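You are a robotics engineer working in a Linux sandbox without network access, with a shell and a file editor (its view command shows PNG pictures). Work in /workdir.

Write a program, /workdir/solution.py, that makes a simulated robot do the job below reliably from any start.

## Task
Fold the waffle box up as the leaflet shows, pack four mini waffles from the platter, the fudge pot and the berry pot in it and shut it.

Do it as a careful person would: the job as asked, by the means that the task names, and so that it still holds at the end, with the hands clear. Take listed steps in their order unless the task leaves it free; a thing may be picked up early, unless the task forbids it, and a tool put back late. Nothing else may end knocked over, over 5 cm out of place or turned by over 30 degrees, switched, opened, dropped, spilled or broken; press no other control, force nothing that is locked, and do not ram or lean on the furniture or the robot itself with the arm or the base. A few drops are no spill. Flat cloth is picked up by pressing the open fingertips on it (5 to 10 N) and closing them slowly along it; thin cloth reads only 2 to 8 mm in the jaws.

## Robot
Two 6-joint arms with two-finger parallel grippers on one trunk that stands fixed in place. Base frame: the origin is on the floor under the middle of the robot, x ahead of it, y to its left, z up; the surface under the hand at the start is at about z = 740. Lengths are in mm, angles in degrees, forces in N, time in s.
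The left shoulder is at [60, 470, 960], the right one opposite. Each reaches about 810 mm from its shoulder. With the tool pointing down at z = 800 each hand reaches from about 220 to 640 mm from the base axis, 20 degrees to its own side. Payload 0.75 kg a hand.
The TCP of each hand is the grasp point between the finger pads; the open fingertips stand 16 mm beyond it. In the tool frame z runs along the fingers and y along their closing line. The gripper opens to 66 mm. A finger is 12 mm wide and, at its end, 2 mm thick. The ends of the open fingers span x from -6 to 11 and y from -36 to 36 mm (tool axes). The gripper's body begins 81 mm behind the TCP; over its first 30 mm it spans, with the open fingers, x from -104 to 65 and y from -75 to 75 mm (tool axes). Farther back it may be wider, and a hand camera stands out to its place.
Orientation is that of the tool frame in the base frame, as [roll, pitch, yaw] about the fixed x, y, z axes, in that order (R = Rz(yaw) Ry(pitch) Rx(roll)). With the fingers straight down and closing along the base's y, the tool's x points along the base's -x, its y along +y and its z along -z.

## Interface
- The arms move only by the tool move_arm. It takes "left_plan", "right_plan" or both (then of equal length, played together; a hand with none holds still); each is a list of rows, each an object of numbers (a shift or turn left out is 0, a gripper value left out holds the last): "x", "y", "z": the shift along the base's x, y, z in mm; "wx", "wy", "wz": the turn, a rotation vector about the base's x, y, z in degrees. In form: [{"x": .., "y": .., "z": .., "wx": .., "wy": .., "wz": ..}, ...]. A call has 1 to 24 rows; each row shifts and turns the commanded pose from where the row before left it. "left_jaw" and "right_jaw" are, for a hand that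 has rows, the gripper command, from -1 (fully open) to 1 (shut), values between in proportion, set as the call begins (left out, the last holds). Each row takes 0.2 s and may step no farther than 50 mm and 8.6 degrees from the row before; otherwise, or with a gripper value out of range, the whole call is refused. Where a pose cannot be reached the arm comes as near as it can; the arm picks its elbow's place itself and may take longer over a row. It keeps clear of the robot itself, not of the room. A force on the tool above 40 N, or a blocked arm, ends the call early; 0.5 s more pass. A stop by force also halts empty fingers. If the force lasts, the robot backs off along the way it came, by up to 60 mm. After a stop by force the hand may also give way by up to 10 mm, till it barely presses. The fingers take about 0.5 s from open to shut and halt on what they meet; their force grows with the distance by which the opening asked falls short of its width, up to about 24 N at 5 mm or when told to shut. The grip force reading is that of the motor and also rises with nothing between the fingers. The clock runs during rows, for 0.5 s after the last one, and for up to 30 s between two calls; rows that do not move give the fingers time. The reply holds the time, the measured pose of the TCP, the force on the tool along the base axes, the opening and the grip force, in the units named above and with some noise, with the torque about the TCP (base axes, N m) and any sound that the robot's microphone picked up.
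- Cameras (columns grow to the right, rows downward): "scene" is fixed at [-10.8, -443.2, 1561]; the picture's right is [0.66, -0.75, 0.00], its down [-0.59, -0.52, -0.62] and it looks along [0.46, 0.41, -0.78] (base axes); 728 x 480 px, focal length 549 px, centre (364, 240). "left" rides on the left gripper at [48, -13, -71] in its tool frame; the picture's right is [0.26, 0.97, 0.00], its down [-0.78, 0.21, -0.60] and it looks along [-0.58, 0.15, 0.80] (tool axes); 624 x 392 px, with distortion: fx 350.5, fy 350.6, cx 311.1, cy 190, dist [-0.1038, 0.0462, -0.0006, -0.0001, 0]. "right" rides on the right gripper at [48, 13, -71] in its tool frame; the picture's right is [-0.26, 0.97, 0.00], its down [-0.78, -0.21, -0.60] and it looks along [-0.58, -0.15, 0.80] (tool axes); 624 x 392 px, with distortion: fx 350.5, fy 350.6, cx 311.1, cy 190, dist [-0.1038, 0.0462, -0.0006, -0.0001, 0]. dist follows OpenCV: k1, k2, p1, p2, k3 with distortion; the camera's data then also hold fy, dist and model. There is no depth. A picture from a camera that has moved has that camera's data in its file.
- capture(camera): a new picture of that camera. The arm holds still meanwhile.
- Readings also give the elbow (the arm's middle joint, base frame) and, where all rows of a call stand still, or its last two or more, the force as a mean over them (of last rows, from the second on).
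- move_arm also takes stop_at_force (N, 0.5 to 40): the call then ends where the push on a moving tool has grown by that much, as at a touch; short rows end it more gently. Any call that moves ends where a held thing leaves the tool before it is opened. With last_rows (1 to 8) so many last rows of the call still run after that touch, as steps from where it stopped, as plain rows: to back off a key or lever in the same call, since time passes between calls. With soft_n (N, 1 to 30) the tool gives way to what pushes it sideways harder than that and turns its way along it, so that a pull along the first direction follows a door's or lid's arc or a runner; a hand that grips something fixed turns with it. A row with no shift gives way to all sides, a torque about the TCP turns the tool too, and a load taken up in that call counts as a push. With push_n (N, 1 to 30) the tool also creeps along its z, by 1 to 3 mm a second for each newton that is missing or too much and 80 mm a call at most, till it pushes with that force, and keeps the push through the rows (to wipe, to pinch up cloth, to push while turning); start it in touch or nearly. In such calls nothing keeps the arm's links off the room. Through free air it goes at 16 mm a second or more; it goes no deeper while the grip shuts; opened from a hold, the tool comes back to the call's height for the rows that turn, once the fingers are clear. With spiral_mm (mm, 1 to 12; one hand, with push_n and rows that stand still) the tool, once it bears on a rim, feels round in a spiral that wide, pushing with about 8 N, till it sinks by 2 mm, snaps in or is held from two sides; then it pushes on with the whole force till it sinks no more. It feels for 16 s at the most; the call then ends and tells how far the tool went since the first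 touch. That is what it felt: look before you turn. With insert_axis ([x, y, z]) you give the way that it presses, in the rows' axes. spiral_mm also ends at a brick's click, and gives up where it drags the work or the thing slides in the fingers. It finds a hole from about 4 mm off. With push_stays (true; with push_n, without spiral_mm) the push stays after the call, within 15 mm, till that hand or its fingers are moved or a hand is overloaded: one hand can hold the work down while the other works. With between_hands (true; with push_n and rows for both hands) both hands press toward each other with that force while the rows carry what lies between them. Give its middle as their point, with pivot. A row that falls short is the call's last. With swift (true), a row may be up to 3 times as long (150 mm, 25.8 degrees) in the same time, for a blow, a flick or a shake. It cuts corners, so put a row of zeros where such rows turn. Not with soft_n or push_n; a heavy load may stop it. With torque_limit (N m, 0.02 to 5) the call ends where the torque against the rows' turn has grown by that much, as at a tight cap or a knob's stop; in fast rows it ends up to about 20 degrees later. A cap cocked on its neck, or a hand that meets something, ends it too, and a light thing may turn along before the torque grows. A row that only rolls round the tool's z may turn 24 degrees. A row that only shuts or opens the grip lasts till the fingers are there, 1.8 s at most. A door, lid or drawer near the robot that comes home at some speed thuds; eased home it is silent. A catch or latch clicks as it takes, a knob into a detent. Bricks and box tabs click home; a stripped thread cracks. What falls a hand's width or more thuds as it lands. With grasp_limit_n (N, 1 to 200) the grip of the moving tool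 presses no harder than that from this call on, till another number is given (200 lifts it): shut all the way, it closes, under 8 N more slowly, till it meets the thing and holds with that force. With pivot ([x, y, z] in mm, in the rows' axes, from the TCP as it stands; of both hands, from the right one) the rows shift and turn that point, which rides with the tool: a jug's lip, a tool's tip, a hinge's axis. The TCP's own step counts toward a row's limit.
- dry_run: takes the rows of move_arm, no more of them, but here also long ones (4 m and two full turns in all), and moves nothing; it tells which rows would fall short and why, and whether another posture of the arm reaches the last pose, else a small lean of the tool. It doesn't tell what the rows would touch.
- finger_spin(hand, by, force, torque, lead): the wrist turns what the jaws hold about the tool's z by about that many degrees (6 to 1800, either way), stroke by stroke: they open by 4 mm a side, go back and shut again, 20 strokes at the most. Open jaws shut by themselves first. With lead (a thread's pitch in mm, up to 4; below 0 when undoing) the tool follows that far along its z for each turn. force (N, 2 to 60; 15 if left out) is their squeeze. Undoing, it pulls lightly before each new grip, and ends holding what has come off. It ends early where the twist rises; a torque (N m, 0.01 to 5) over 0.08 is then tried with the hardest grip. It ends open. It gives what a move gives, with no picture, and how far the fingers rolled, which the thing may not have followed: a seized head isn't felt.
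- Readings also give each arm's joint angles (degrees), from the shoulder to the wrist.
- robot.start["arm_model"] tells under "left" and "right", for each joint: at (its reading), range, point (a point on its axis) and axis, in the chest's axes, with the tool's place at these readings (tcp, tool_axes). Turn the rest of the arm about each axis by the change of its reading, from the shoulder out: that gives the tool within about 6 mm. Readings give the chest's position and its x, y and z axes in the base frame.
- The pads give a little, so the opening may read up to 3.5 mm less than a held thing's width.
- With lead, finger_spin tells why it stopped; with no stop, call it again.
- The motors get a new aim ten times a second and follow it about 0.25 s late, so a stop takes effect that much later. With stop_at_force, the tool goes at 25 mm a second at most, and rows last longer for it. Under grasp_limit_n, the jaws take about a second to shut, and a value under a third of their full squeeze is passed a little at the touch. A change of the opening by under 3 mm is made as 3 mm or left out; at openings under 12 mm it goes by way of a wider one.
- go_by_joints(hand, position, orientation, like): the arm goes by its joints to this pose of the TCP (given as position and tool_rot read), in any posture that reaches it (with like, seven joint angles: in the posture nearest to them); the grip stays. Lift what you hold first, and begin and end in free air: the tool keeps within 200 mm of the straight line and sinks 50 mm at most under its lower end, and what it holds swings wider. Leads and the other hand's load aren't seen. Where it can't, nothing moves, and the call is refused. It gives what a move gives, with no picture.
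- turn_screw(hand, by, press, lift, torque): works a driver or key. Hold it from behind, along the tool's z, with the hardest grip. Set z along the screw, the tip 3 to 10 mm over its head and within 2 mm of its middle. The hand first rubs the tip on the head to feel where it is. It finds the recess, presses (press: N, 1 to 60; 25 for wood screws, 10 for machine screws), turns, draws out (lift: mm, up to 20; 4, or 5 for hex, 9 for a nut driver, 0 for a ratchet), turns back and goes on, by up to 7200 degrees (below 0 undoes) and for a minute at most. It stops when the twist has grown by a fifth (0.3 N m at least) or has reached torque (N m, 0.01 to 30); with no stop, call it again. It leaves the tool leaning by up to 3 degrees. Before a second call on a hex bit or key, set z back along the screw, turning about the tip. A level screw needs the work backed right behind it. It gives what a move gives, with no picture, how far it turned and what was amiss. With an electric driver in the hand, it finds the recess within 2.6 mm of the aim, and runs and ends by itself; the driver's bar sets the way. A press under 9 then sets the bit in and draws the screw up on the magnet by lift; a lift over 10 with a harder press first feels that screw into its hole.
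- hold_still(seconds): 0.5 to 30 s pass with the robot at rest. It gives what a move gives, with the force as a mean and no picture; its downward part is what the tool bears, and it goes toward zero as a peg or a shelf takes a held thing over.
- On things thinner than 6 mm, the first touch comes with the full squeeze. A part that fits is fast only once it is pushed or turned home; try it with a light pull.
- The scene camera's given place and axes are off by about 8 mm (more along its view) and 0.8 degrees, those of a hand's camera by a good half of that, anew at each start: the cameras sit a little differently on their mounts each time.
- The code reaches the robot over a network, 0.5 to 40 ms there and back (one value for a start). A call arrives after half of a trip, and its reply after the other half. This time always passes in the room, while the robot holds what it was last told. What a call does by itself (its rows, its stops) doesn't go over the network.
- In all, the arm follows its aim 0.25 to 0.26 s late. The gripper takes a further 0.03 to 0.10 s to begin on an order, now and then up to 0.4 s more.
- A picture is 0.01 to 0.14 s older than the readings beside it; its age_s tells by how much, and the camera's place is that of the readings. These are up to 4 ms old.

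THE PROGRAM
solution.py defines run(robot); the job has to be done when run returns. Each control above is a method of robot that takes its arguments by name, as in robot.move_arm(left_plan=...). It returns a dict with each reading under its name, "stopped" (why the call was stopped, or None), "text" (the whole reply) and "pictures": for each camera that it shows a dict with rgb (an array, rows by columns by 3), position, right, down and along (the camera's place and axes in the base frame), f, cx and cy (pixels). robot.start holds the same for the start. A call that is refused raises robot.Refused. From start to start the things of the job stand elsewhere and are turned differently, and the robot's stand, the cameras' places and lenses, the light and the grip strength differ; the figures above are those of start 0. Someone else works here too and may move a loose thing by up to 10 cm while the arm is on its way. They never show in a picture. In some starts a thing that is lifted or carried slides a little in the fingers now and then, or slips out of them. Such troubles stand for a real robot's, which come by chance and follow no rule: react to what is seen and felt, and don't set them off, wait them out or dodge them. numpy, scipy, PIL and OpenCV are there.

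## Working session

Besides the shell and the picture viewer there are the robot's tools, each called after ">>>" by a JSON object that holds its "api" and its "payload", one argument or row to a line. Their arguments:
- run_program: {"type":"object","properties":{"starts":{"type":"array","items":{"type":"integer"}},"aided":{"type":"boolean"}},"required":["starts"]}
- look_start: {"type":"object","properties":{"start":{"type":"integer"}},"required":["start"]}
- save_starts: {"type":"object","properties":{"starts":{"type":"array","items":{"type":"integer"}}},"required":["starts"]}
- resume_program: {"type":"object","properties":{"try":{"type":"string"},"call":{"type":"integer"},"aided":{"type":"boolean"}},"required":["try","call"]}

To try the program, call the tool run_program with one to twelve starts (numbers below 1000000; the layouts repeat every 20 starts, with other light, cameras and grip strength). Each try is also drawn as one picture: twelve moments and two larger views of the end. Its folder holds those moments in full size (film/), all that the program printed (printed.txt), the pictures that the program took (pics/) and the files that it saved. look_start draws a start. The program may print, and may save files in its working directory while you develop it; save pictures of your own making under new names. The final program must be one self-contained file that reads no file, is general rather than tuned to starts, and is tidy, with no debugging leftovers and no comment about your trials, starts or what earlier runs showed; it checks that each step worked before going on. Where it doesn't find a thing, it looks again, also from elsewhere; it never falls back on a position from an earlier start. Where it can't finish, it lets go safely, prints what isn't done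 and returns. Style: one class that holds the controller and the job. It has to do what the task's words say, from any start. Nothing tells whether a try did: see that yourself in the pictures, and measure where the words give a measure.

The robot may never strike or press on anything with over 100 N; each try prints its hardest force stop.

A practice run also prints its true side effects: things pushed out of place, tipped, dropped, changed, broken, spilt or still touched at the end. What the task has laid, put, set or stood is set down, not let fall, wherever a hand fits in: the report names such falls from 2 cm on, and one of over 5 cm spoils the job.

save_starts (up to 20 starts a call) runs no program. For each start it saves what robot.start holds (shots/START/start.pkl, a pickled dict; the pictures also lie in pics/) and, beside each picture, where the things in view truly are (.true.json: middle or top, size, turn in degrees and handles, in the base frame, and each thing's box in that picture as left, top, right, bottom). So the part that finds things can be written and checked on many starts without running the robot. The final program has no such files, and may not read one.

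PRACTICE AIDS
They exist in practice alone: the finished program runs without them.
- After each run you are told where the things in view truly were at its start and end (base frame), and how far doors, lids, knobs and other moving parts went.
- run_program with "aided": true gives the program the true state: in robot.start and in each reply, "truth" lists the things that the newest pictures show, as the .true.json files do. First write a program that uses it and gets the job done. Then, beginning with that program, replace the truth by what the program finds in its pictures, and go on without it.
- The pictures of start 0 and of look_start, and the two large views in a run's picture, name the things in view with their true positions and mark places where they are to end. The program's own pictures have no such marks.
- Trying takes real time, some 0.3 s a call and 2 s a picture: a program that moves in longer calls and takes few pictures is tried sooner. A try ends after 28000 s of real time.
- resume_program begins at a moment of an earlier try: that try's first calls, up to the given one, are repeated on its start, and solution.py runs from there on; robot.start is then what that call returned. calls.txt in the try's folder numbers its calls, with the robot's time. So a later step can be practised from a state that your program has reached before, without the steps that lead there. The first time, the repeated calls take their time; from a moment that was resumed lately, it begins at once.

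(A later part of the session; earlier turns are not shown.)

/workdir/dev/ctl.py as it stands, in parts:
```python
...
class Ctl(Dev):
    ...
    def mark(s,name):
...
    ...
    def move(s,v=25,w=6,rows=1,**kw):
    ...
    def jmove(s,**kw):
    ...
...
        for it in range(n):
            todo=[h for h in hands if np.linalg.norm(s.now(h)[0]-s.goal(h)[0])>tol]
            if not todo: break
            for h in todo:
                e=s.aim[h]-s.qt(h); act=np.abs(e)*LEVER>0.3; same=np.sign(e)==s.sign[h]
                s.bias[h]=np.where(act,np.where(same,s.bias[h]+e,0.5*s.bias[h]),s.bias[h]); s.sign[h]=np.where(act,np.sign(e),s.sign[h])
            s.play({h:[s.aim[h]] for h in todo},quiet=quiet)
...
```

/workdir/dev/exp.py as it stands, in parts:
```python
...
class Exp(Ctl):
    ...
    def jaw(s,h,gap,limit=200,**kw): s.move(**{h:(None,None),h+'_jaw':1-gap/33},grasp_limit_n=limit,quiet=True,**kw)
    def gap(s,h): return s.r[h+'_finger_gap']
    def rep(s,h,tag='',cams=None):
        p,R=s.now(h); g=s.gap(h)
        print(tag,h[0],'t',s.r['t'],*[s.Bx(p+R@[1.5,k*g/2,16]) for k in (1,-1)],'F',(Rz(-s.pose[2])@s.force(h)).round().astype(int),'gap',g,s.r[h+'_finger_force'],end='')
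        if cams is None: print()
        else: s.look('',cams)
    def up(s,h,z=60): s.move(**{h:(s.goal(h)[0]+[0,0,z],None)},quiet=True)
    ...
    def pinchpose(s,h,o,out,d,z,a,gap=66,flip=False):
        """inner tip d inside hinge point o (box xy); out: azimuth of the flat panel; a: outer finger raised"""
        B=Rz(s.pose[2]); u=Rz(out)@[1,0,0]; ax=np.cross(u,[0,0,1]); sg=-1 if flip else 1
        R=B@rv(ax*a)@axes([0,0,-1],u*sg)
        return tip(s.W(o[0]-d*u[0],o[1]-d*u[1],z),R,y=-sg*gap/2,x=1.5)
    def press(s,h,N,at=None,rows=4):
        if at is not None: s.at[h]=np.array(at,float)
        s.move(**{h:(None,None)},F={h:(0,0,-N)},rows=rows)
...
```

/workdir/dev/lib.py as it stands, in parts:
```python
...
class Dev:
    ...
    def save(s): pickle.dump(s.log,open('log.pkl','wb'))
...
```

```bash
cd /workdir; ls; ls dev marks; cat dev/lib.py
```

```text
dev
marks
pics
runs
shots
solution.py
start0
dev:
__pycache__
boxmodel.py
cam.py
ctl.py
exp.py
fit.py
lib.py
mont.py
plot.py
t1.py
t2.py
t3.py
t4.py
t5.py
t6.py
t7.py
t8.py

marks:
a.pkl
b.pkl
c.pkl
c025.pkl
d.pkl
stiff.pkl
stuck.pkl
import numpy as np, time, pickle
from scipy.spatial.transform import Rotation as Rot
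np.set_printoptions(precision=1,suppress=True,linewidth=200)
def R_of(rpy): return Rot.from_euler('xyz', rpy, degrees=True).as_matrix()
def rv(v): return Rot.from_rotvec(v,degrees=True).as_matrix()
def logR(R): return Rot.from_matrix(R).as_rotvec(degrees=True)
Rx=lambda a: rv([a,0,0]); Ry=lambda a: rv([0,a,0]); Rz=lambda a: rv([0,0,a])
D=R_of([180,0,180])
def unit(v): v=np.array(v,float); return v/np.linalg.norm(v)
def axes(z,y):
    z=unit(z); y=np.array(y,float); y=unit(y-z*(y@z)); return np.c_[np.cross(y,z),y,z]
def point(az,tilt,roll=0):
    """tool leaning: z has horizontal part toward azimuth az; roll 0: closing line level, camera below"""
    return Rz(az)@Ry(-tilt)@D@Rz(roll)
HANDS=('left','right')
SG={'left':-1,'right':1}
LO=np.array([-175,-104,2,-175,-105,-175.]); HI=np.array([175,70,178,175,126,175.])
def fk(h,q):
    g=SG[h]; A=Rz(g*q[0]); e=np.array([60,-470*g,960.])+A@Ry(q[1])@np.array([60,0,300.])
    F=A@Ry(q[1]+q[2]); w=e+F[:,2]*300; R=F@Rz(g*q[3])@Ry(q[4])@Rz(g*q[5])
    return w+R[:,2]*199.7,R
def ik(h,p,R,near=None):
    g=SG[h]; w=np.array(p)-199.7*R[:,2]-np.array([60,-470*g,960.]); r=np.hypot(w[0],w[1]); L=np.linalg.norm(w); U=np.hypot(60,300)
    if L>U+300-0.5: return None
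    az=np.degrees(np.arctan2(w[1],w[0])); th=np.degrees(np.arctan2(r,w[2]))
    a=np.degrees(np.arccos((U*U+L*L-9e4)/(2*U*L))); b=np.degrees(np.arccos((9e4+L*L-U*U)/(600*L)))
    q2=th-a-11.31; f=th+b; M=(Rz(az)@Ry(f)).T@R
    sols=[]
    for s_ in (1,-1):
        q=np.array([g*az,q2,f-q2,g*np.degrees(np.arctan2(s_*M[1,2],s_*M[0,2])),s_*np.degrees(np.arccos(np.clip(M[2,2],-1,1))),g*np.degrees(np.arctan2(s_*M[2,1],-s_*M[2,0]))])
        if near is not None: q[[3,5]]=near[[3,5]]+(q[[3,5]]-near[[3,5]]+180)%360-180
        sols.append(q)
    return sols[0] if near is None else min(sols,key=lambda q:np.abs(q-near).sum())
def margin(q): return -99 if q is None else min((q-LO).min(),(HI-q).min())
class Dev:
    def __init__(s,robot,cmd=None):
        s.robot=robot; s.r=robot.start; s.log=[]
        s.truth={}; s.note(robot.start)
        if 'left_position' not in s.r: s.r=robot.hold_still(seconds=0.5)
        s.cmd=cmd or {h:[s.pos(h),s.rot(h)] for h in HANDS}
    def note(s,r):
        for t in r.get('truth',[]) or []: s.truth[t['name'].replace('waffle box ','')]=t
    def pos(s,h): return np.array(s.r[h+'_position'])
    def rot(s,h): return R_of(s.r[h+'_tool_rot'])
    def q(s,h): return np.delete(np.array(s.r[h+'_joint angles']),2)
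    def force(s,h): return np.array(s.r[h+'_contact_force'])
    def cap(s,c):
        r=s.robot.capture(camera=c); s.note(r)
        s.log.append((c,{k:v for k,v in r['pictures'][c].items()},{k:v for k,v in s.r.items() if k not in('pictures','truth')},r.get('truth')))
        return r['pictures'][c]
    def save(s): pickle.dump(s.log,open('log.pkl','wb'))
    def state(s,tag='',cam='scene'):
        r=s.robot.capture(camera=cam); s.note(r)
        T={t['name'].replace('waffle box ',''):t for t in r['truth']}
        b=T.get('waffle box')
        print('  STATE',tag,b and (b['centre'],b['yaw'],b['tilt']),{''.join(w[0] for w in n.split())+('g' if 'wing' in n else ''):t['now'] for n,t in T.items() if 'now' in t and abs(t['now'])>0.5})
    def box(s):
        b=s.truth['waffle box']; return np.array([*b['centre'][:2],740.]),Rz(b['yaw']),b['yaw']
    def move(s,v=30,w=7,quiet=False,hold=0,**kw):
        paths={h:kw.pop(h) for h in HANDS if h in kw}
        for h in paths:
            if not isinstance(paths[h],list): paths[h]=[paths[h]]
        rows={h:[] for h in paths}; cur={h:list(s.cmd[h]) for h in paths}
        for i in range(max([len(p) for p in paths.values()])):
            st={}
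            for h,p in paths.items():
                P,R=p[min(i,len(p)-1)]; P=cur[h][0] if P is None else np.array(P,float); R=cur[h][1] if R is None else R
                st[h]=(P-cur[h][0],logR(R@cur[h][1].T)); cur[h]=[P,R]
            n=int(max([1]+[np.ceil(max(np.linalg.norm(d)/v,np.linalg.norm(o)/w)) for d,o in st.values()]))
            for h,(d,o) in st.items(): rows[h]+=[dict(zip(('x','y','z','wx','wy','wz'),map(float,np.r_[d,o]/n)))]*n
        for h in rows: rows[h]+=[{}]*hold
        N=len(next(iter(rows.values())))
        for h in rows:
            P,R=s.cmd[h]; q=s.q(h)
            for k,row in enumerate(rows[h]):
                P=P+[row.get(a,0) for a in 'xyz']; R=rv([row.get('w'+a,0) for a in 'xyz'])@R; q=ik(h,P,R,q)
                if margin(q)<1: raise RuntimeError(f'{h} row {k}/{N} unreachable {P} {q}')
        for i in range(0,N,24):
            s.r=s.robot.move_arm(**{h+'_plan':rows[h][i:i+24] for h in rows},**kw)
            if s.r['stopped']: break
        for h in paths:
            s.cmd[h]=cur[h]
            if not quiet: print(f"t{s.r['t']}",h,'cmd',cur[h][0],'err',s.pos(h)-cur[h][0],logR(s.rot(h)@cur[h][1].T),'F',s.force(h),'gap',s.r[h+'_finger_gap'],s.r[h+'_finger_force'],'q',s.q(h).round().astype(int))
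        extra=[k for k in s.r if 'sound' in k or 'heard' in k]
        extra+=[k for k in s.r if k not in extra and not any(k.startswith(a) for a in ('left_','right_','chest','left joints','right joints')) and k not in('stopped','text','t','truth','pictures')]
        for k in extra: print('  SOUND',k,s.r[k])
        if s.r['stopped']:
            print('  STOPPED',s.r['stopped'])
            for h in paths: s.cmd[h]=[s.pos(h),s.rot(h)]
        return s.r
    def by(s,h,d,**kw): return s.move(**{h:(s.cmd[h][0]+np.array(d,float),None)},**kw)
    def jmove(s,**kw):
        tg={h:kw.pop(h) for h in HANDS if h in kw}; Q={}
        for h,(p,R) in tg.items():
            q0=ik(h,*s.cmd[h],s.q(h)); q1=ik(h,p,R)
            if margin(q1)<1: raise RuntimeError(f'{h} unreachable {p} {q1}')
            Q[h]=(q0,q1)
        n=1
        while True:
            P={h:[fk(h,a+(b-a)*k/n) for k in range(n+1)] for h,(a,b) in Q.items()}
            if all(np.linalg.norm(u[0]-v[0])<40 and np.linalg.norm(logR(u[1]@v[1].T))<8 for p in P.values() for u,v in zip(p,p[1:])): break
            n+=1
        return s.move(v=45,w=8.4,**{h:p[1:] for h,p in P.items()},**kw)
```

```bash
cd /workdir; cat dev/ctl.py dev/exp.py; cat solution.py
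```

```text
from lib import *
SAG=np.array([0,.132,.156,1.1,.66,2.]); PLAY=np.array([.16,.19,.21,.17,.2,.15]); PLAYT=np.array([0,.072,.031,0,.1,0])
FLEX=np.array([0,0,0,0,.3,0]); LEVER=np.radians([600,600,450,100,200,20])
def load(h,q):
    g=SG[h]; A=Rz(g*q[0]); u=A@Ry(q[1])@np.array([60,0,300.]); F=A@Ry(q[1]+q[2]); G=F@Rz(g*q[3]); R=G@Ry(q[4])@Rz(g*q[5])
    m=lambda v,a: (a[1]*v[0]-a[0]*v[1])*9.81e-3
    hand=0.82*R@[-12,0,80]; fore=1.28*F[:,2]*300+hand; up=2.1*u+fore
    return np.array([0,m(up,A[:,1]),m(fore,A[:,1]),m(hand,g*F[:,2]),m(hand,G[:,1]),m(hand,g*R[:,2])])
GIVE=np.array([.6,.22,.2,1.1,.5,2.5])
def torque(h,q,F,at):
    g=SG[h]; A=Rz(g*q[0]); s0=np.array([60,-470*g,960.]); e=s0+A@Ry(q[1])@np.array([60,0,300.]); B=A@Ry(q[1]+q[2]); w=e+B[:,2]*300; G=B@Rz(g*q[3]); R=G@Ry(q[4])@Rz(g*q[5])
    p=w+R@(np.array(at)+[0,0,199.7])
    return np.array([a@np.cross(p-o,F) for a,o in ((g*A[:,2],s0),(A[:,1],s0),(A[:,1],e),(g*B[:,2],w),(G[:,1],w),(g*R[:,2],w))])/1000
KNOWN={(473,55):({'left':[-0.39,-0.19,0.28,0.68,-0.15,-2.88],'right':[-0.93,-0.26,0.04,2.87,0.29,-2.36]},(471.65,54.9,-14.12))}
def tip(p,R,y=0,x=3.5): return np.array(p,float)-R@np.array([x,y,16.]),R
class Ctl(Dev):
    def __init__(s,robot,state=None):
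        s.robot=robot; s.r=robot.start; s.log=[]; s.truth={}; s.note(robot.start)
        if state:
            s.__dict__.update(pickle.load(open(state,'rb'))); return
        s.off,s.pose=KNOWN[tuple(int(v) for v in s.truth['waffle box']['centre'][:2])]
        s.cmd={}; s.aim={}; s.sign={h:np.zeros(6) for h in HANDS}; s.bias={h:np.zeros(6) for h in HANDS}
        for h in HANDS:
            p=[350,-SG[h]*300,980]
            s.r=robot.go_by_joints(hand=h,position=p,orientation=[180,0,180]); s.cmd[h]=[np.array(p,float),D]
        for h in HANDS: s.aim[h]=s.qt(h)
        s.calls=2; s.F={h:np.zeros(3) for h in HANDS}; s.at={h:np.array([1.5,0,16]) for h in HANDS}; s.eff={h:s.aim[h] for h in HANDS}
    def mark(s,name):
        pickle.dump({k:getattr(s,k) for k in ('off','pose','cmd','aim','sign','bias','truth','r','calls','F','at','eff')},open(f'/workdir/marks/{name}.pkl','wb')); print('MARK',name,'t',s.r['t'])
    def W(s,x,y,z): return np.array([*s.pose[:2],740.])+Rz(s.pose[2])@np.array([x,y,z],float)
    def Bx(s,p): return Rz(-s.pose[2])@(np.array(p)-[*s.pose[:2],740.])
    def qt(s,h):
        q=s.q(h); q2=ik(h,s.pos(h),s.rot(h),q); q=q2 if q2 is not None and np.abs(q2-q).max()<.3 else q
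        return q+s.off[h]+FLEX*load(h,q)
    def now(s,h): return fk(h,s.qt(h))
    def goal(s,h): return fk(h,s.aim[h])
    def tipnow(s,h,y=0): p,R=s.now(h); return s.Bx(p+R@[3.5,y,16])
    def order(s,h,q,e):
        T=load(h,q); return fk(h,e-s.off[h]-(FLEX+SAG)*T+s.sign[h]*(PLAY+PLAYT*np.abs(T))+s.bias[h])
    def play(s,Q,hold=0,quiet=True,F={},**kw):
        rows={}; cmds={}
        for h,qs in Q.items():
            rows[h]=[]; cmds[h]=[]; cur=s.cmd[h]; prev=s.eff[h]; F0=s.F[h]; s.F[h]=np.array(F.get(h,F0),float)
            for i,q in enumerate(qs):
                e=q+GIVE*torque(h,q,F0+(s.F[h]-F0)*(i+1)/len(qs),s.at[h])
                if margin(q)<1: raise RuntimeError(f'{h} unreachable {q}')
                dq=e-prev; flip=(np.abs(dq)>0.01)&(np.sign(dq)!=s.sign[h]); s.sign[h]=np.where(flip,np.sign(dq),s.sign[h]); s.bias[h]=s.bias[h]*np.exp(-np.abs(dq)/3); prev=e
                nxt=s.order(h,q,e); d=nxt[0]-cur[0]; o=logR(nxt[1]@cur[1].T); k=min(1,49/max(1e-9,np.linalg.norm(d)),8.5/max(1e-9,np.linalg.norm(o)))
                cur=[cur[0]+d*k,rv(o*k)@cur[1]]; rows[h].append(dict(zip(('x','y','z','wx','wy','wz'),map(float,np.r_[d,o]*k)))); cmds[h].append(cur)
            rows[h]+=[{}]*hold; s.aim[h]=q; s.eff[h]=e; s.cmd[h]=cur
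        N=len(next(iter(rows.values())))
        for i in range(0,N,24):
            s.r=s.robot.move_arm(**{h+'_plan':rows[h][i:i+24] for h in rows},**kw)
            for k in s.r:
                if not k.startswith(('left_','right_','chest','left joints','right joints')) and k not in('stopped','text','t','truth','pictures','stops so far'): print('  NOTE',k,s.r[k])
            if s.r['stopped']: break
        if s.r['stopped']:
            for h in Q: s.aim[h]=s.eff[h]=s.qt(h); s.bias[h]*=0; s.sign[h]=np.zeros(6); s.F[h]=np.zeros(3); s.cmd[h]=list(s.order(h,s.aim[h],s.aim[h]))
        if not quiet:
            for h in Q: s.show(h)
    def show(s,h):
        (p,R),(P,G)=s.now(h),s.goal(h)
        print(f"t{s.r['t']}",h[0],'tip',s.Bx(p+R@[3.5,0,16]),'err',Rz(-s.pose[2])@(p+R@[3.5,0,16]-P-G@[3.5,0,16]),'F',(Rz(-s.pose[2])@s.force(h)).round().astype(int),'gap',s.r[h+'_finger_gap'],'q',s.q(h).round().astype(int))
    def move(s,v=25,w=6,rows=1,**kw):
        paths={h:kw.pop(h) for h in HANDS if h in kw}
        paths={h:p if isinstance(p,list) else [p] for h,p in paths.items()}
        Q={h:[] for h in paths}; cur={h:s.goal(h) for h in paths}
        for i in range(max(len(p) for p in paths.values())):
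            st={}
            for h,p in paths.items():
                P,R=p[min(i,len(p)-1)]; P=cur[h][0] if P is None else np.array(P,float); R=cur[h][1] if R is None else R
                st[h]=(cur[h],P-cur[h][0],logR(R@cur[h][1].T)); cur[h]=(P,R)
            n=int(max([rows]+[np.ceil(max(np.linalg.norm(d)/v,np.linalg.norm(o)/w)) for _,d,o in st.values()]))
            for h,((p0,R0),d,o) in st.items():
                for k in range(1,n+1):
                    q=ik(h,p0+d*k/n,rv(o*k/n)@R0,Q[h][-1] if Q[h] else s.aim[h])
                    if margin(q)<1: raise RuntimeError(f'{h} unreachable {p0+d*k/n} {q}')
                    Q[h].append(q)
        s.play(Q,**kw)
    def jmove(s,**kw):
        Q={}
        for h in HANDS:
            if h in kw:
                q1=ik(h,*kw.pop(h))
                if margin(q1)<1: raise RuntimeError(f'{h} unreachable {q1}')
                Q[h]=(s.aim[h],q1)
        n=1
        while True:
            P={h:[fk(h,a+(b-a)*k/n) for k in range(n+1)] for h,(a,b) in Q.items()}
            if all(np.linalg.norm(u[0]-v[0])<35 and np.linalg.norm(logR(u[1]@v[1].T))<7.5 for p in P.values() for u,v in zip(p,p[1:])): break
            n+=1
        s.play({h:[a+(b-a)*k/n for k in range(1,n+1)] for h,(a,b) in Q.items()},**kw)
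    def settle(s,*hands,tol=0.8,n=4,quiet=True):
        for it in range(n):
            todo=[h for h in hands if np.linalg.norm(s.now(h)[0]-s.goal(h)[0])>tol]
            if not todo: break
            for h in todo:
                e=s.aim[h]-s.qt(h); act=np.abs(e)*LEVER>0.3; same=np.sign(e)==s.sign[h]
                s.bias[h]=np.where(act,np.where(same,s.bias[h]+e,0.5*s.bias[h]),s.bias[h]); s.sign[h]=np.where(act,np.sign(e),s.sign[h])
            s.play({h:[s.aim[h]] for h in todo},quiet=quiet)
    def by(s,h,d,**kw): return s.move(**{h:(s.goal(h)[0]+Rz(s.pose[2])@np.array(d,float),None)},**kw)
    def pt(s,az,tilt,roll=0): return point(az+s.pose[2],tilt,roll)
    def state(s,tag='',cam='scene'):
        s.cap(cam); T={t['name'].replace('waffle box ',''):t for t in s.log[-1][3]}
        b=T.get('waffle box')
        print('  STATE',tag,b and (b['centre'],b['yaw'],b['tilt']),{''.join(w[0] for w in n.split())+('g' if 'wing' in n else ''):t['now'] for n,t in T.items() if 'now' in t and abs(t['now'])>0.5})
    def refresh(s):
        b=s.truth['waffle box']; s.pose=(b['centre'][0]-1.2,b['centre'][1],b['yaw'])
    def spat(s,x,y,z,az,tilt,roll=90,gap=66):
        R=s.pt(az,tilt,roll); return tip(s.W(x,y,z),R,y=-np.sign(R[2,1])*gap/2,x=1.5)
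    def low(s,h):
        p,R=s.now(h); return s.Bx(p+R@[1.5,-np.sign(R[2,1])*s.r[h+'_finger_gap']/2,16])
from ctl import *
PIV={'left side':(-91.7,0),'right side':(91.7,0),'front wall':(0,-96.7),'back wall':(0,96.7)}
SHORT={'left side':'N','right side':'F','left front ear':'Nfe','right front ear':'Ffe','left back ear':'Nbe','right back ear':'Fbe','front wall':'fw','wall top':'top','inner wall':'in','back wall':'bw','lid':'lid','lid flap':'flap','left lid wing':'Nw','right lid wing':'Fw'}
class Exp(Ctl):
    def look(s,tag='',cams=('scene',),quiet=False):
        T={}
        for c in cams:
            s.cap(c); T.update({t['name'].replace('waffle box ',''):t for t in s.log[-1][3]})
        A=[];B=[]
        for n,p in PIV.items():
            if n in T: A.append(p); B.append(T[n]['pivot'][:2])
        b=T.get('waffle box')
        if b:
            A.append((1.2,0)); B.append(b['centre'][:2]); A=np.array(A,float); B=np.array(B,float); a=A-A.mean(0); c=B-B.mean(0)
            y0=np.radians(b['yaw']); w=1e4
            yaw=np.arctan2((a[:,0]*c[:,1]-a[:,1]*c[:,0]).sum()+w*.3*np.sin(y0),(a*c).sum()+w*.3*np.cos(y0))
            o=B.mean(0)-Rz(np.degrees(yaw))[:2,:2]@A.mean(0); s.seen=(o[0],o[1],np.degrees(yaw))
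        s.ang={SHORT[n]:t['now'] for n,t in s.truth.items() if n in SHORT}
        if not quiet: print(' ',tag,b and (np.array(s.seen),b['tilt']),' '.join(f"{SHORT[n]}={t['now']:.0f}" for n,t in T.items() if n in SHORT and abs(t['now'])>1.5))
    def sync(s,tag='',**kw): s.look(tag,**kw); s.pose=s.seen
    def jaw(s,h,gap,limit=200,**kw): s.move(**{h:(None,None),h+'_jaw':1-gap/33},grasp_limit_n=limit,quiet=True,**kw)
    def gap(s,h): return s.r[h+'_finger_gap']
    def rep(s,h,tag='',cams=None):
        p,R=s.now(h); g=s.gap(h)
        print(tag,h[0],'t',s.r['t'],*[s.Bx(p+R@[1.5,k*g/2,16]) for k in (1,-1)],'F',(Rz(-s.pose[2])@s.force(h)).round().astype(int),'gap',g,s.r[h+'_finger_force'],end='')
        if cams is None: print()
        else: s.look('',cams)
    def up(s,h,z=60): s.move(**{h:(s.goal(h)[0]+[0,0,z],None)},quiet=True)
    def drag(s,target,N=10):
        R={'left':point(-45,10,0),'right':point(50,25,0)}; a={'left':(-30,190),'right':(-30,-110)}
        at={h:np.array([7.,0,16]) for h in HANDS}; s.at.update(at)
        P=lambda z: {h:tip(s.W(*a[h],z),R[h],x=7) for h in HANDS}
        s.jmove(**P(50),left_jaw=1,right_jaw=1); s.move(**P(12)); s.move(**P(4),v=4)
        s.move(**P(4),F={h:(0,0,-N) for h in HANDS},rows=3)
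        p0=np.array(s.pose); A=P(4); way=[]
        for f in np.linspace(0,1,5)[1:]:
            s.pose=p0+(np.array(target)-p0)*f; way.append(P(4))
        F={h:unit(way[-1][h][0]-A[h][0])*0.45*N+[0,0,-N] for h in HANDS}
        s.move(**A,F=F,rows=2)
        s.move(**{h:[w[h] for w in way] for h in HANDS},v=10)
        s.rep('left'); s.rep('right')
        s.move(**P(4),F={h:(0,0,0) for h in HANDS},rows=2); s.move(**P(70))
        s.sync('dragged')
    def pinchpose(s,h,o,out,d,z,a,gap=66,flip=False):
        """inner tip d inside hinge point o (box xy); out: azimuth of the flat panel; a: outer finger raised"""
        B=Rz(s.pose[2]); u=Rz(out)@[1,0,0]; ax=np.cross(u,[0,0,1]); sg=-1 if flip else 1
        R=B@rv(ax*a)@axes([0,0,-1],u*sg)
        return tip(s.W(o[0]-d*u[0],o[1]-d*u[1],z),R,y=-sg*gap/2,x=1.5)
    def press(s,h,N,at=None,rows=4):
        if at is not None: s.at[h]=np.array(at,float)
        s.move(**{h:(None,None)},F={h:(0,0,-N)},rows=rows)
    def hold(s,h,x,y,R,N=20,gap=66,z=3):
        c=[np.array([a,b,16]) for a in (-6,8.5) for b in (-gap/2-2,gap/2+2)]
        k=np.array([(R@v)[2] for v in c]); at=np.mean([v for v,u in zip(c,k) if u<k.min()+.1],0)
        P=lambda dz:(s.W(x,y,z+dz)-R@at,R)
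        s.jmove(**{h:P(65),h+'_jaw':1-gap/33}); s.move(**{h:P(8)}); s.move(**{h:P(0)},v=4); s.press(h,N,at=at)
    def V(s,*v): return Rz(s.pose[2])@np.array(v,float)
import sys; sys.path.insert(0,'/workdir/dev')
from exp import *
def run(robot):
    d=Exp(robot,'/workdir/marks/c025.pkl'); h='left'
    R=Rz(d.pose[2])@Rx(-8)@Ry(8)@axes([0,0,-1],[-1,0,0]); at=np.array([1.5,-33,16]); d.at[h]=at
    P=lambda x,z:(d.W(x,65,z)-R@at,R)
    print(R[:,2]*100)
    d.jmove(left=P(147,50)); d.hold('right',-5,-10,d.pt(80,30,0),22); d.rep('right'); d.sync()
    d.move(left=P(147,10)); d.settle(h); d.move(left=P(146,1),v=3); d.rep(h,'down',['left'])
    N=9
    d.move(left=P(142.5,1),F={h:d.V(-N,0,0),'right':d.V(N*.4,0,-22)},right=(None,None),rows=5); d.rep(h,'push',['left']); d.rep('right')
    def arc(a): a=np.radians(a); return P(91.7+51*np.cos(a),1+51*np.sin(a))
    for a in (8,20,32,45):
        d.move(left=arc(a),F={h:d.V(-N,0,4)},v=5); d.rep(h,a,['left'])
    for x in (110,95,80,70):
        d.move(left=P(x,38),F={h:d.V(-7,0,0)},v=5); d.rep(h,x,['left'])
    d.move(left=P(125,38),F={h:d.V(0,0,0),'right':d.V(0,0,-22)},right=(None,None),v=8); d.rep(h,'rel',['left'])
    d.mark('d')
    d.save()
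```

View /workdir/start0/pics/000_scene.png

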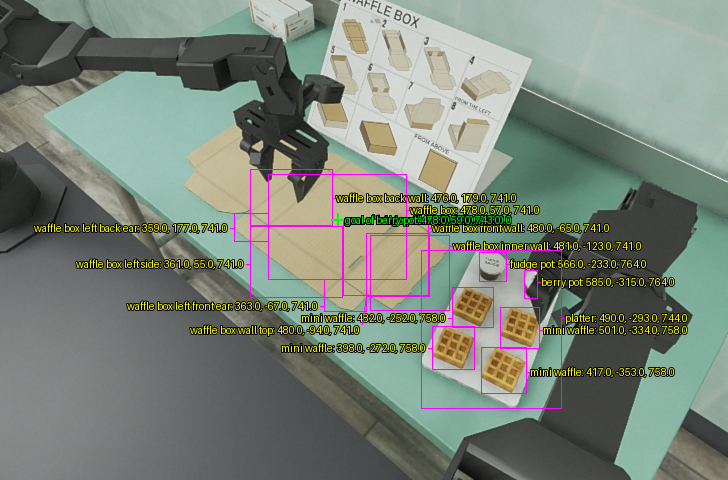

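```bash
cd /workdir; cat dev/boxmodel.py dev/fit.py dev/cam.py dev/mont.py; ls runs | tail -8; ls pics | head; ls runs/029_start3 runs/029_start3/pics
```

```text
import numpy as np
from scipy.spatial.transform import Rotation as Rot
# panel: parent, hinge point (flat, mid-plane), hinge axis, polygon (flat)
def mirror(poly): return [(-x,y) for x,y in poly][::-1]
side=[(91.7,-93.2),(143.2,-93.2),(143.2,93.2),(91.7,93.2)]
fear=[(95.4,-93.2),(95.4,-152.5),(131,-152.5),(141,-133),(141,-93.2)]
bear=[(x,-y) for x,y in fear][::-1]
wing=[(87.3,154),(97,158),(107,165),(116,175),(130.4,201),(130.4,308),(87.3,323)]
PANELS={
 'floor':(None,None,None,[(-91.7,-96.7),(91.7,-96.7),(91.7,96.7),(-91.7,96.7)]),
 'right side':('floor',(91.7,0),(0,-1),side),
 'left side':('floor',(-91.7,0),(0,1),mirror(side)),
 'right front ear':('right side',(118,-93.2),(-1,0),fear),
 'left front ear':('left side',(-118,-93.2),(-1,0),mirror(fear)),
 'right back ear':('right side',(118,93.2),(1,0),bear),
 'left back ear':('left side',(-118,93.2),(1,0),mirror(bear)),
 'front wall':('floor',(0,-96.7),(-1,0),[(-93,-96.7),(-93,-147.6),(93,-147.6),(93,-96.7)]),
 'wall top':('front wall',(0,-147.6),(-1,0),[(-89,-147.6),(-89,-154.4),(89,-154.4),(89,-147.6)]),
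 'inner wall':('wall top',(0,-154.4),(-1,0),[(-89,-154.4),(-86.3,-204.5),(-68,-204.5),(-66,-207.5),(-34,-207.5),(-32,-204.5),(32,-204.5),(34,-207.5),(66,-207.5),(68,-204.5),(86.3,-204.5),(89,-154.4)]),
 'back wall':('floor',(0,96.7),(1,0),[(-91.5,96.7),(91.5,96.7),(91.5,147.8),(-91.5,147.8)]),
 'lid':('back wall',(0,147.8),(1,0),[(-87.3,147.8),(87.3,147.8),(87.3,330.6),(-87.3,330.6)]),
 'lid flap':('lid',(0,330.6),(1,0),[(-83,330.6),(83,330.6),(71,374),(-71,374)]),
 'right lid wing':('lid',(87.3,240),(0,-1),wing),
 'left lid wing':('lid',(-87.3,240),(0,1),mirror(wing)),
}
def frames(ctr,yaw,ang={},R0=None):
    T={}
    for n,(par,hp,ax,poly) in PANELS.items():
        if par is None:
            T[n]=(Rot.from_euler('z',yaw,degrees=True).as_matrix() if R0 is None else R0,np.array([ctr[0],ctr[1],741.5 if len(ctr)<3 else ctr[2]]))
        else:
            R,t=T[par]; h=np.array([*hp,0.]); Q=Rot.from_rotvec(np.radians(ang.get(n,0))*np.array([*ax,0.])).as_matrix()
            T[n]=(R@Q,t+R@(h-Q@h))
    return T
def polys(ctr,yaw,ang={},dz=1.5):
    T=frames(ctr,yaw,ang)
    return {n:np.array([[x,y,dz] for x,y in PANELS[n][3]])@T[n][0].T+T[n][1] for n in T}
def draw(c,ps,project,col=(255,0,0),im=None):
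    import cv2
    im=c['rgb'].copy() if im is None else im
    for n,P in ps.items():
        Q=np.concatenate([np.linspace(P[i],P[(i+1)%len(P)],12) for i in range(len(P))])
        d=Q-c['position']; z=d@c['along']; ok=(z>20)&(np.hypot(d@c['right'],d@c['down'])<1.3*z)
        uv=project(c,Q)
        for i in range(len(Q)-1):
            if ok[i] and ok[i+1]: cv2.line(im,tuple(np.round(uv[i]*16).astype(int)),tuple(np.round(uv[i+1]*16).astype(int)),col,1,cv2.LINE_AA,4)
    return im
import numpy as np, cv2, pickle
from lib import *
from cam import project
from scipy.ndimage import map_coordinates
HALF=[(0,-202.6),(32,-202.6),(34,-205.6),(66,-205.6),(68,-202.6),(86,-202.6),(88.8,-154.4),None,(95.4,-152.4),(130.3,-152.4),(140.6,-132.5),(140.6,-93.2),None,(142.5,-93.2),(142.5,93.2),None,(140.6,93.2),(140.6,132.5),(130.3,152.4),(95.4,152.4),None,(97.7,157.8),(107.7,165),(116.3,175.4),(130,201.7),(130,307.2),(87.3,323.7),None,(82.3,331),(70.4,374),(0,374)]
def outline(half=HALF,step=4):
    P=[];N=[];I=[]
    for i,(a,b) in enumerate(zip(half,half[1:])):
        if a is None or b is None: continue
        a=np.array(a,float); b=np.array(b,float); L=np.linalg.norm(b-a)
        if L<6: continue
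        n=max(1,int((L-3)/step)); t=(b-a)/L
        for k in range(n):
            f=(1.5+(L-3)*(k+.5)/n)/L
            p=a+(b-a)*f
            for m in (1,-1):
                P.append((m*p[0],p[1],0)); N.append((m*t[1],-t[0],0)); I.append((i,f))
    return np.array(P),np.array(N),np.array(I)
def maps(rgb):
    f=cv2.GaussianBlur(rgb.astype(np.float32),(0,0),0.7); s=f.sum(2)+1
    c=(f[...,0]-f[...,1])/s; v=s/3
    bright=v>70
    green=bright&(c<-0.04); card=bright&((f[...,0]-f[...,2])/s>0.07)&(c>0)
    cg=np.median(c[green]) if green.sum()>50 else -0.1; cc=np.median(c[card]) if card.sum()>50 else 0.05
    return (c-cg)/(cc-cg), v/np.median(v[card|green])
def search(M,uv,nn,reach):
    k,v=M; t=np.arange(-reach-3,reach+3.01,0.5 if reach<8 else 1.); st=t[1]-t[0]; m=int(3/st)
    Q=uv[:,None,:]+t[None,:,None]*nn[:,None,:]
    ok=(Q[...,0]>=1)&(Q[...,0]<k.shape[1]-2)&(Q[...,1]>=1)&(Q[...,1]<k.shape[0]-2)
    Qf=Q.astype(np.float32)
    K=cv2.remap(k,Qf[...,0],Qf[...,1],cv2.INTER_LINEAR); V=cv2.remap(v,Qf[...,0],Qf[...,1],cv2.INTER_LINEAR)
    i=np.arange(m,len(t)-m-1)
    a,b=K[:,i-m],K[:,i+1+m]
    good=(K[:,i]>=0.5)&(K[:,i+1]<0.5)&(a>0.75)&(a<1.7)&(b<0.35)&ok[:,i-m]&ok[:,i+1+m]&(V[:,i-m]>0.55)&(V[:,i+1+m]>0.5)
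    pos=t[i]+st*(K[:,i]-0.5)/np.where(good,K[:,i]-K[:,i+1],1)
    j=np.argmin(np.where(good,np.abs(pos),1e9),1); r=np.arange(len(uv))
    return pos[r,j],good[r,j]
def moved(c,x):
    Q=rv(x[3:]); d=dict(c); d['position']=c['position']+x[:3]
    for k in ('right','down','along'): d[k]=Q@c[k]
    return d
def observe(c,M,P,N,reach):
    P=P.copy(); P[:,2]=np.where(((c['position']-P)*N).sum(1)>0,740,743)
    d=P-c['position']; z=d@c['along']; vis=(z>20)&(np.hypot(d@c['right'],d@c['down'])<1.25*z)
    idx=np.nonzero(vis)[0]; P=P[idx]; N=N[idx]; T=np.cross([0,0,1.],N)
    uv=project(c,P); t=project(c,P+T)-uv; t/=np.linalg.norm(t,axis=1)[:,None]; nn=np.c_[t[:,1],-t[:,0]]
    nn*=np.sign(((project(c,P+N)-uv)*nn).sum(1))[:,None]
    off,ok=search(M,uv,nn,reach)
    return P[ok],(uv+off[:,None]*nn)[ok],nn[ok],idx[ok]
def fitcam(c,P,N,sig=(15,15,15,4,4,4)):
    M=maps(c['rgb']); x=np.zeros(6); sig=np.array(sig,float)
    for reach in (45,35,25,15,8,5,3,3):
        p,uv,nn,idx=observe(moved(c,x),M,P,N,reach)
        f=lambda x:((project(moved(c,x),p)-uv)*nn).sum(1)
        for it in range(3):
            r=f(x); J=np.stack([(f(x+e*1e-2)-r)/1e-2 for e in np.eye(6)],1)
            s=max(0.5,reach/5); w=1/(1+(r/s)**2)/s**2/4
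            H=J.T@(J*w[:,None])+np.diag(1/sig**2); x=x-np.linalg.solve(H,J.T@(w*r)+x/sig**2)
    r=f(x)
    return x,np.linalg.inv(H),r,(p,uv,nn,idx)
import numpy as np, json, cv2
from PIL import Image
def load(path):
    d=json.load(open(path[:-4]+'.json'))
    for k in ('position','right','down','along','dist'):
        if k in d: d[k]=np.array(d[k],float)
    d['rgb']=np.array(Image.open(path).convert('RGB'))
    return d
def project(c,P):
    P=np.asarray(P,float)-c['position']
    z=P@c['along']; x=P@c['right']/z; y=P@c['down']/z
    if 'dist' in c:
        k1,k2,p1,p2,k3=c['dist']; r2=x*x+y*y; g=1+k1*r2+k2*r2*r2+k3*r2**3
        x,y=x*g+2*p1*x*y+p2*(r2+2*x*x), y*g+p1*(r2+2*y*y)+2*p2*x*y
    return np.stack([c['cx']+c['f']*x,c['cy']+c.get('fy',c['f'])*y],-1)
def rectify(c,ctr,yaw,z,xr,yr,s):
    # rows: box x descending ; cols: box y descending
    xs=np.arange(xr[1],xr[0],-1/s); ys=np.arange(yr[1],yr[0],-1/s)
    X,Y=np.meshgrid(xs,ys,indexing='ij'); a=np.radians(yaw)
    P=np.stack([ctr[0]+X*np.cos(a)-Y*np.sin(a),ctr[1]+X*np.sin(a)+Y*np.cos(a),np.full_like(X,z)],-1)
    uv=project(c,P).astype(np.float32)
    return cv2.remap(c['rgb'],uv[...,0],uv[...,1],cv2.INTER_CUBIC)
def rays(c,uv):
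    uv=np.atleast_2d(np.array(uv,float))
    K=np.array([[c['f'],0,c['cx']],[0,c.get('fy',c['f']),c['cy']],[0,0,1]])
    n=cv2.undistortPoints(uv[:,None,:],K,np.array(c.get('dist',np.zeros(5)),float))[:,0]
    return n[:,:1]*c['right']+n[:,1:]*c['down']+c['along']
def plane_view(c,o,ex,ey,xr,yr,s):
    X,Y=np.meshgrid(np.arange(xr[0],xr[1],1/s),np.arange(yr[1],yr[0],-1/s))
    uv=project(c,o+X[...,None]*ex+Y[...,None]*ey).astype(np.float32)
    im=cv2.remap(c['rgb'],uv[...,0],uv[...,1],cv2.INTER_CUBIC)
    im=(255*(im/255.)**0.55).astype(np.uint8)
    for x in range(int(np.ceil(xr[0]/10))*10,xr[1],10):
        r=int((x-xr[0])*s); im[:,r]=im[:,r]*0.6+np.array([100,0,0]); cv2.putText(im,str(x),(r,12),0,0.35,(255,0,0))
    for y in range(int(np.ceil(yr[0]/10))*10+10,yr[1],10):
        r=int((yr[1]-y)*s); im[r]=im[r]*0.6+np.array([100,0,0]); cv2.putText(im,str(y),(0,r),0,0.35,(255,0,0))
    return im
import sys
from PIL import Image, ImageDraw
def mont(files,out,cols=2,scale=1.0):
    import os
    if os.path.exists(out): os.remove(out)
    ims=[Image.open(f).convert('RGB') for f in files]
    w=max(i.width for i in ims); h=max(i.height for i in ims)
    w,h=int(w*scale),int(h*scale)
    W=Image.new('RGB',(w*cols,h*((len(ims)+cols-1)//cols)))
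    for k,(i,f) in enumerate(zip(ims,files)):
        i=i.resize((int(i.width*scale),int(i.height*scale)),Image.LANCZOS)
        ImageDraw.Draw(i).text((3,3),f.split('/')[-1][:-4],fill=(255,0,0))
        W.paste(i,((k%cols)*w,(k//cols)*h))
    W.save(out)
if __name__=='__main__':
    mont(sys.argv[3:],'/tmp/m.png',int(sys.argv[1]),float(sys.argv[2]))
022_start3
023_start3
024_start3
025_start3
026_start3
027_start3
028_start3
029_start3
runs/029_start3:
calls.txt
film
film.png
log.pkl
pics
printed.txt
solution.py

runs/029_start3/pics:
020_left.json
020_left.png
028_scene.json
028_scene.png
036_left.json
036_left.png
038_left.json
038_left.png
040_left.json
040_left.png
042_left.json
042_left.png
044_left.json
044_left.png
047_left.json
047_left.png
049_left.json
049_left.png
051_left.json
051_left.png
053_left.json
053_left.png
055_left.json
055_left.png
058_left.json
058_left.png
```

```bash
cd /workdir; cat > solution.py <<'E'
import sys; sys.path.insert(0,'/workdir/dev')
from exp import *
def run(robot):
    d=Exp(robot,'/workdir/marks/c025.pkl'); h='left'
    o=(-91.7,55); out=180; flip=True; sg=-1
    P=lambda dd,z,a,g:d.pinchpose(h,o,out,dd,z,a,g,flip)
    def at(g): d.at[h]=np.array([1.5,-sg*g/2,16])
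    d.up(h,40); d.jmove(left=P(9,50,-2.6,66),left_jaw=-1); d.move(left=P(9,10,-2.6,66)); d.settle(h); d.move(left=P(9,3,-2.6,66),v=3)
    at(66); d.press(h,18); d.rep(h,'down',['left'])
    dd=9
    for c,A in enumerate((24,35,35,35,35)):
        a0=-2.6 if c==0 else 0
        g=d.gap(h)
        while True:
            tg=max(g-12,0); d.jaw(h,tg,10 if c==0 else 14); g=d.gap(h); at(g)
            d.move(left=P(dd,3,a0,g)); d.rep(h,f'sq{c}',['left'])
            if g>tg+2 or g<8: break
        if g<12: break
        d.move(left=[P(dd,3,a,g) for a in np.linspace(a0,A,9)[1:]],w=2.5); d.rep(h,f'tilt{c}',['left'])
        g=d.gap(h)
        d.move(left=[P(dd,3,a,g) for a in np.linspace(A,A-18,3)[1:]],w=4)
        g=min(66,g+5); at(g); d.move(left=P(dd,3,A-18,g),left_jaw=1-g/33,grasp_limit_n=200,rows=3)
        d.move(left=[P(dd,3,a,g) for a in np.linspace(A-18,0,3)[1:]],w=4); d.rep(h,f'back{c}',['left'])
        if c>=1: dd=max(2,dd-3.5)
    d.mark('e')
    d.save()
E
```

```text
(no output)
```

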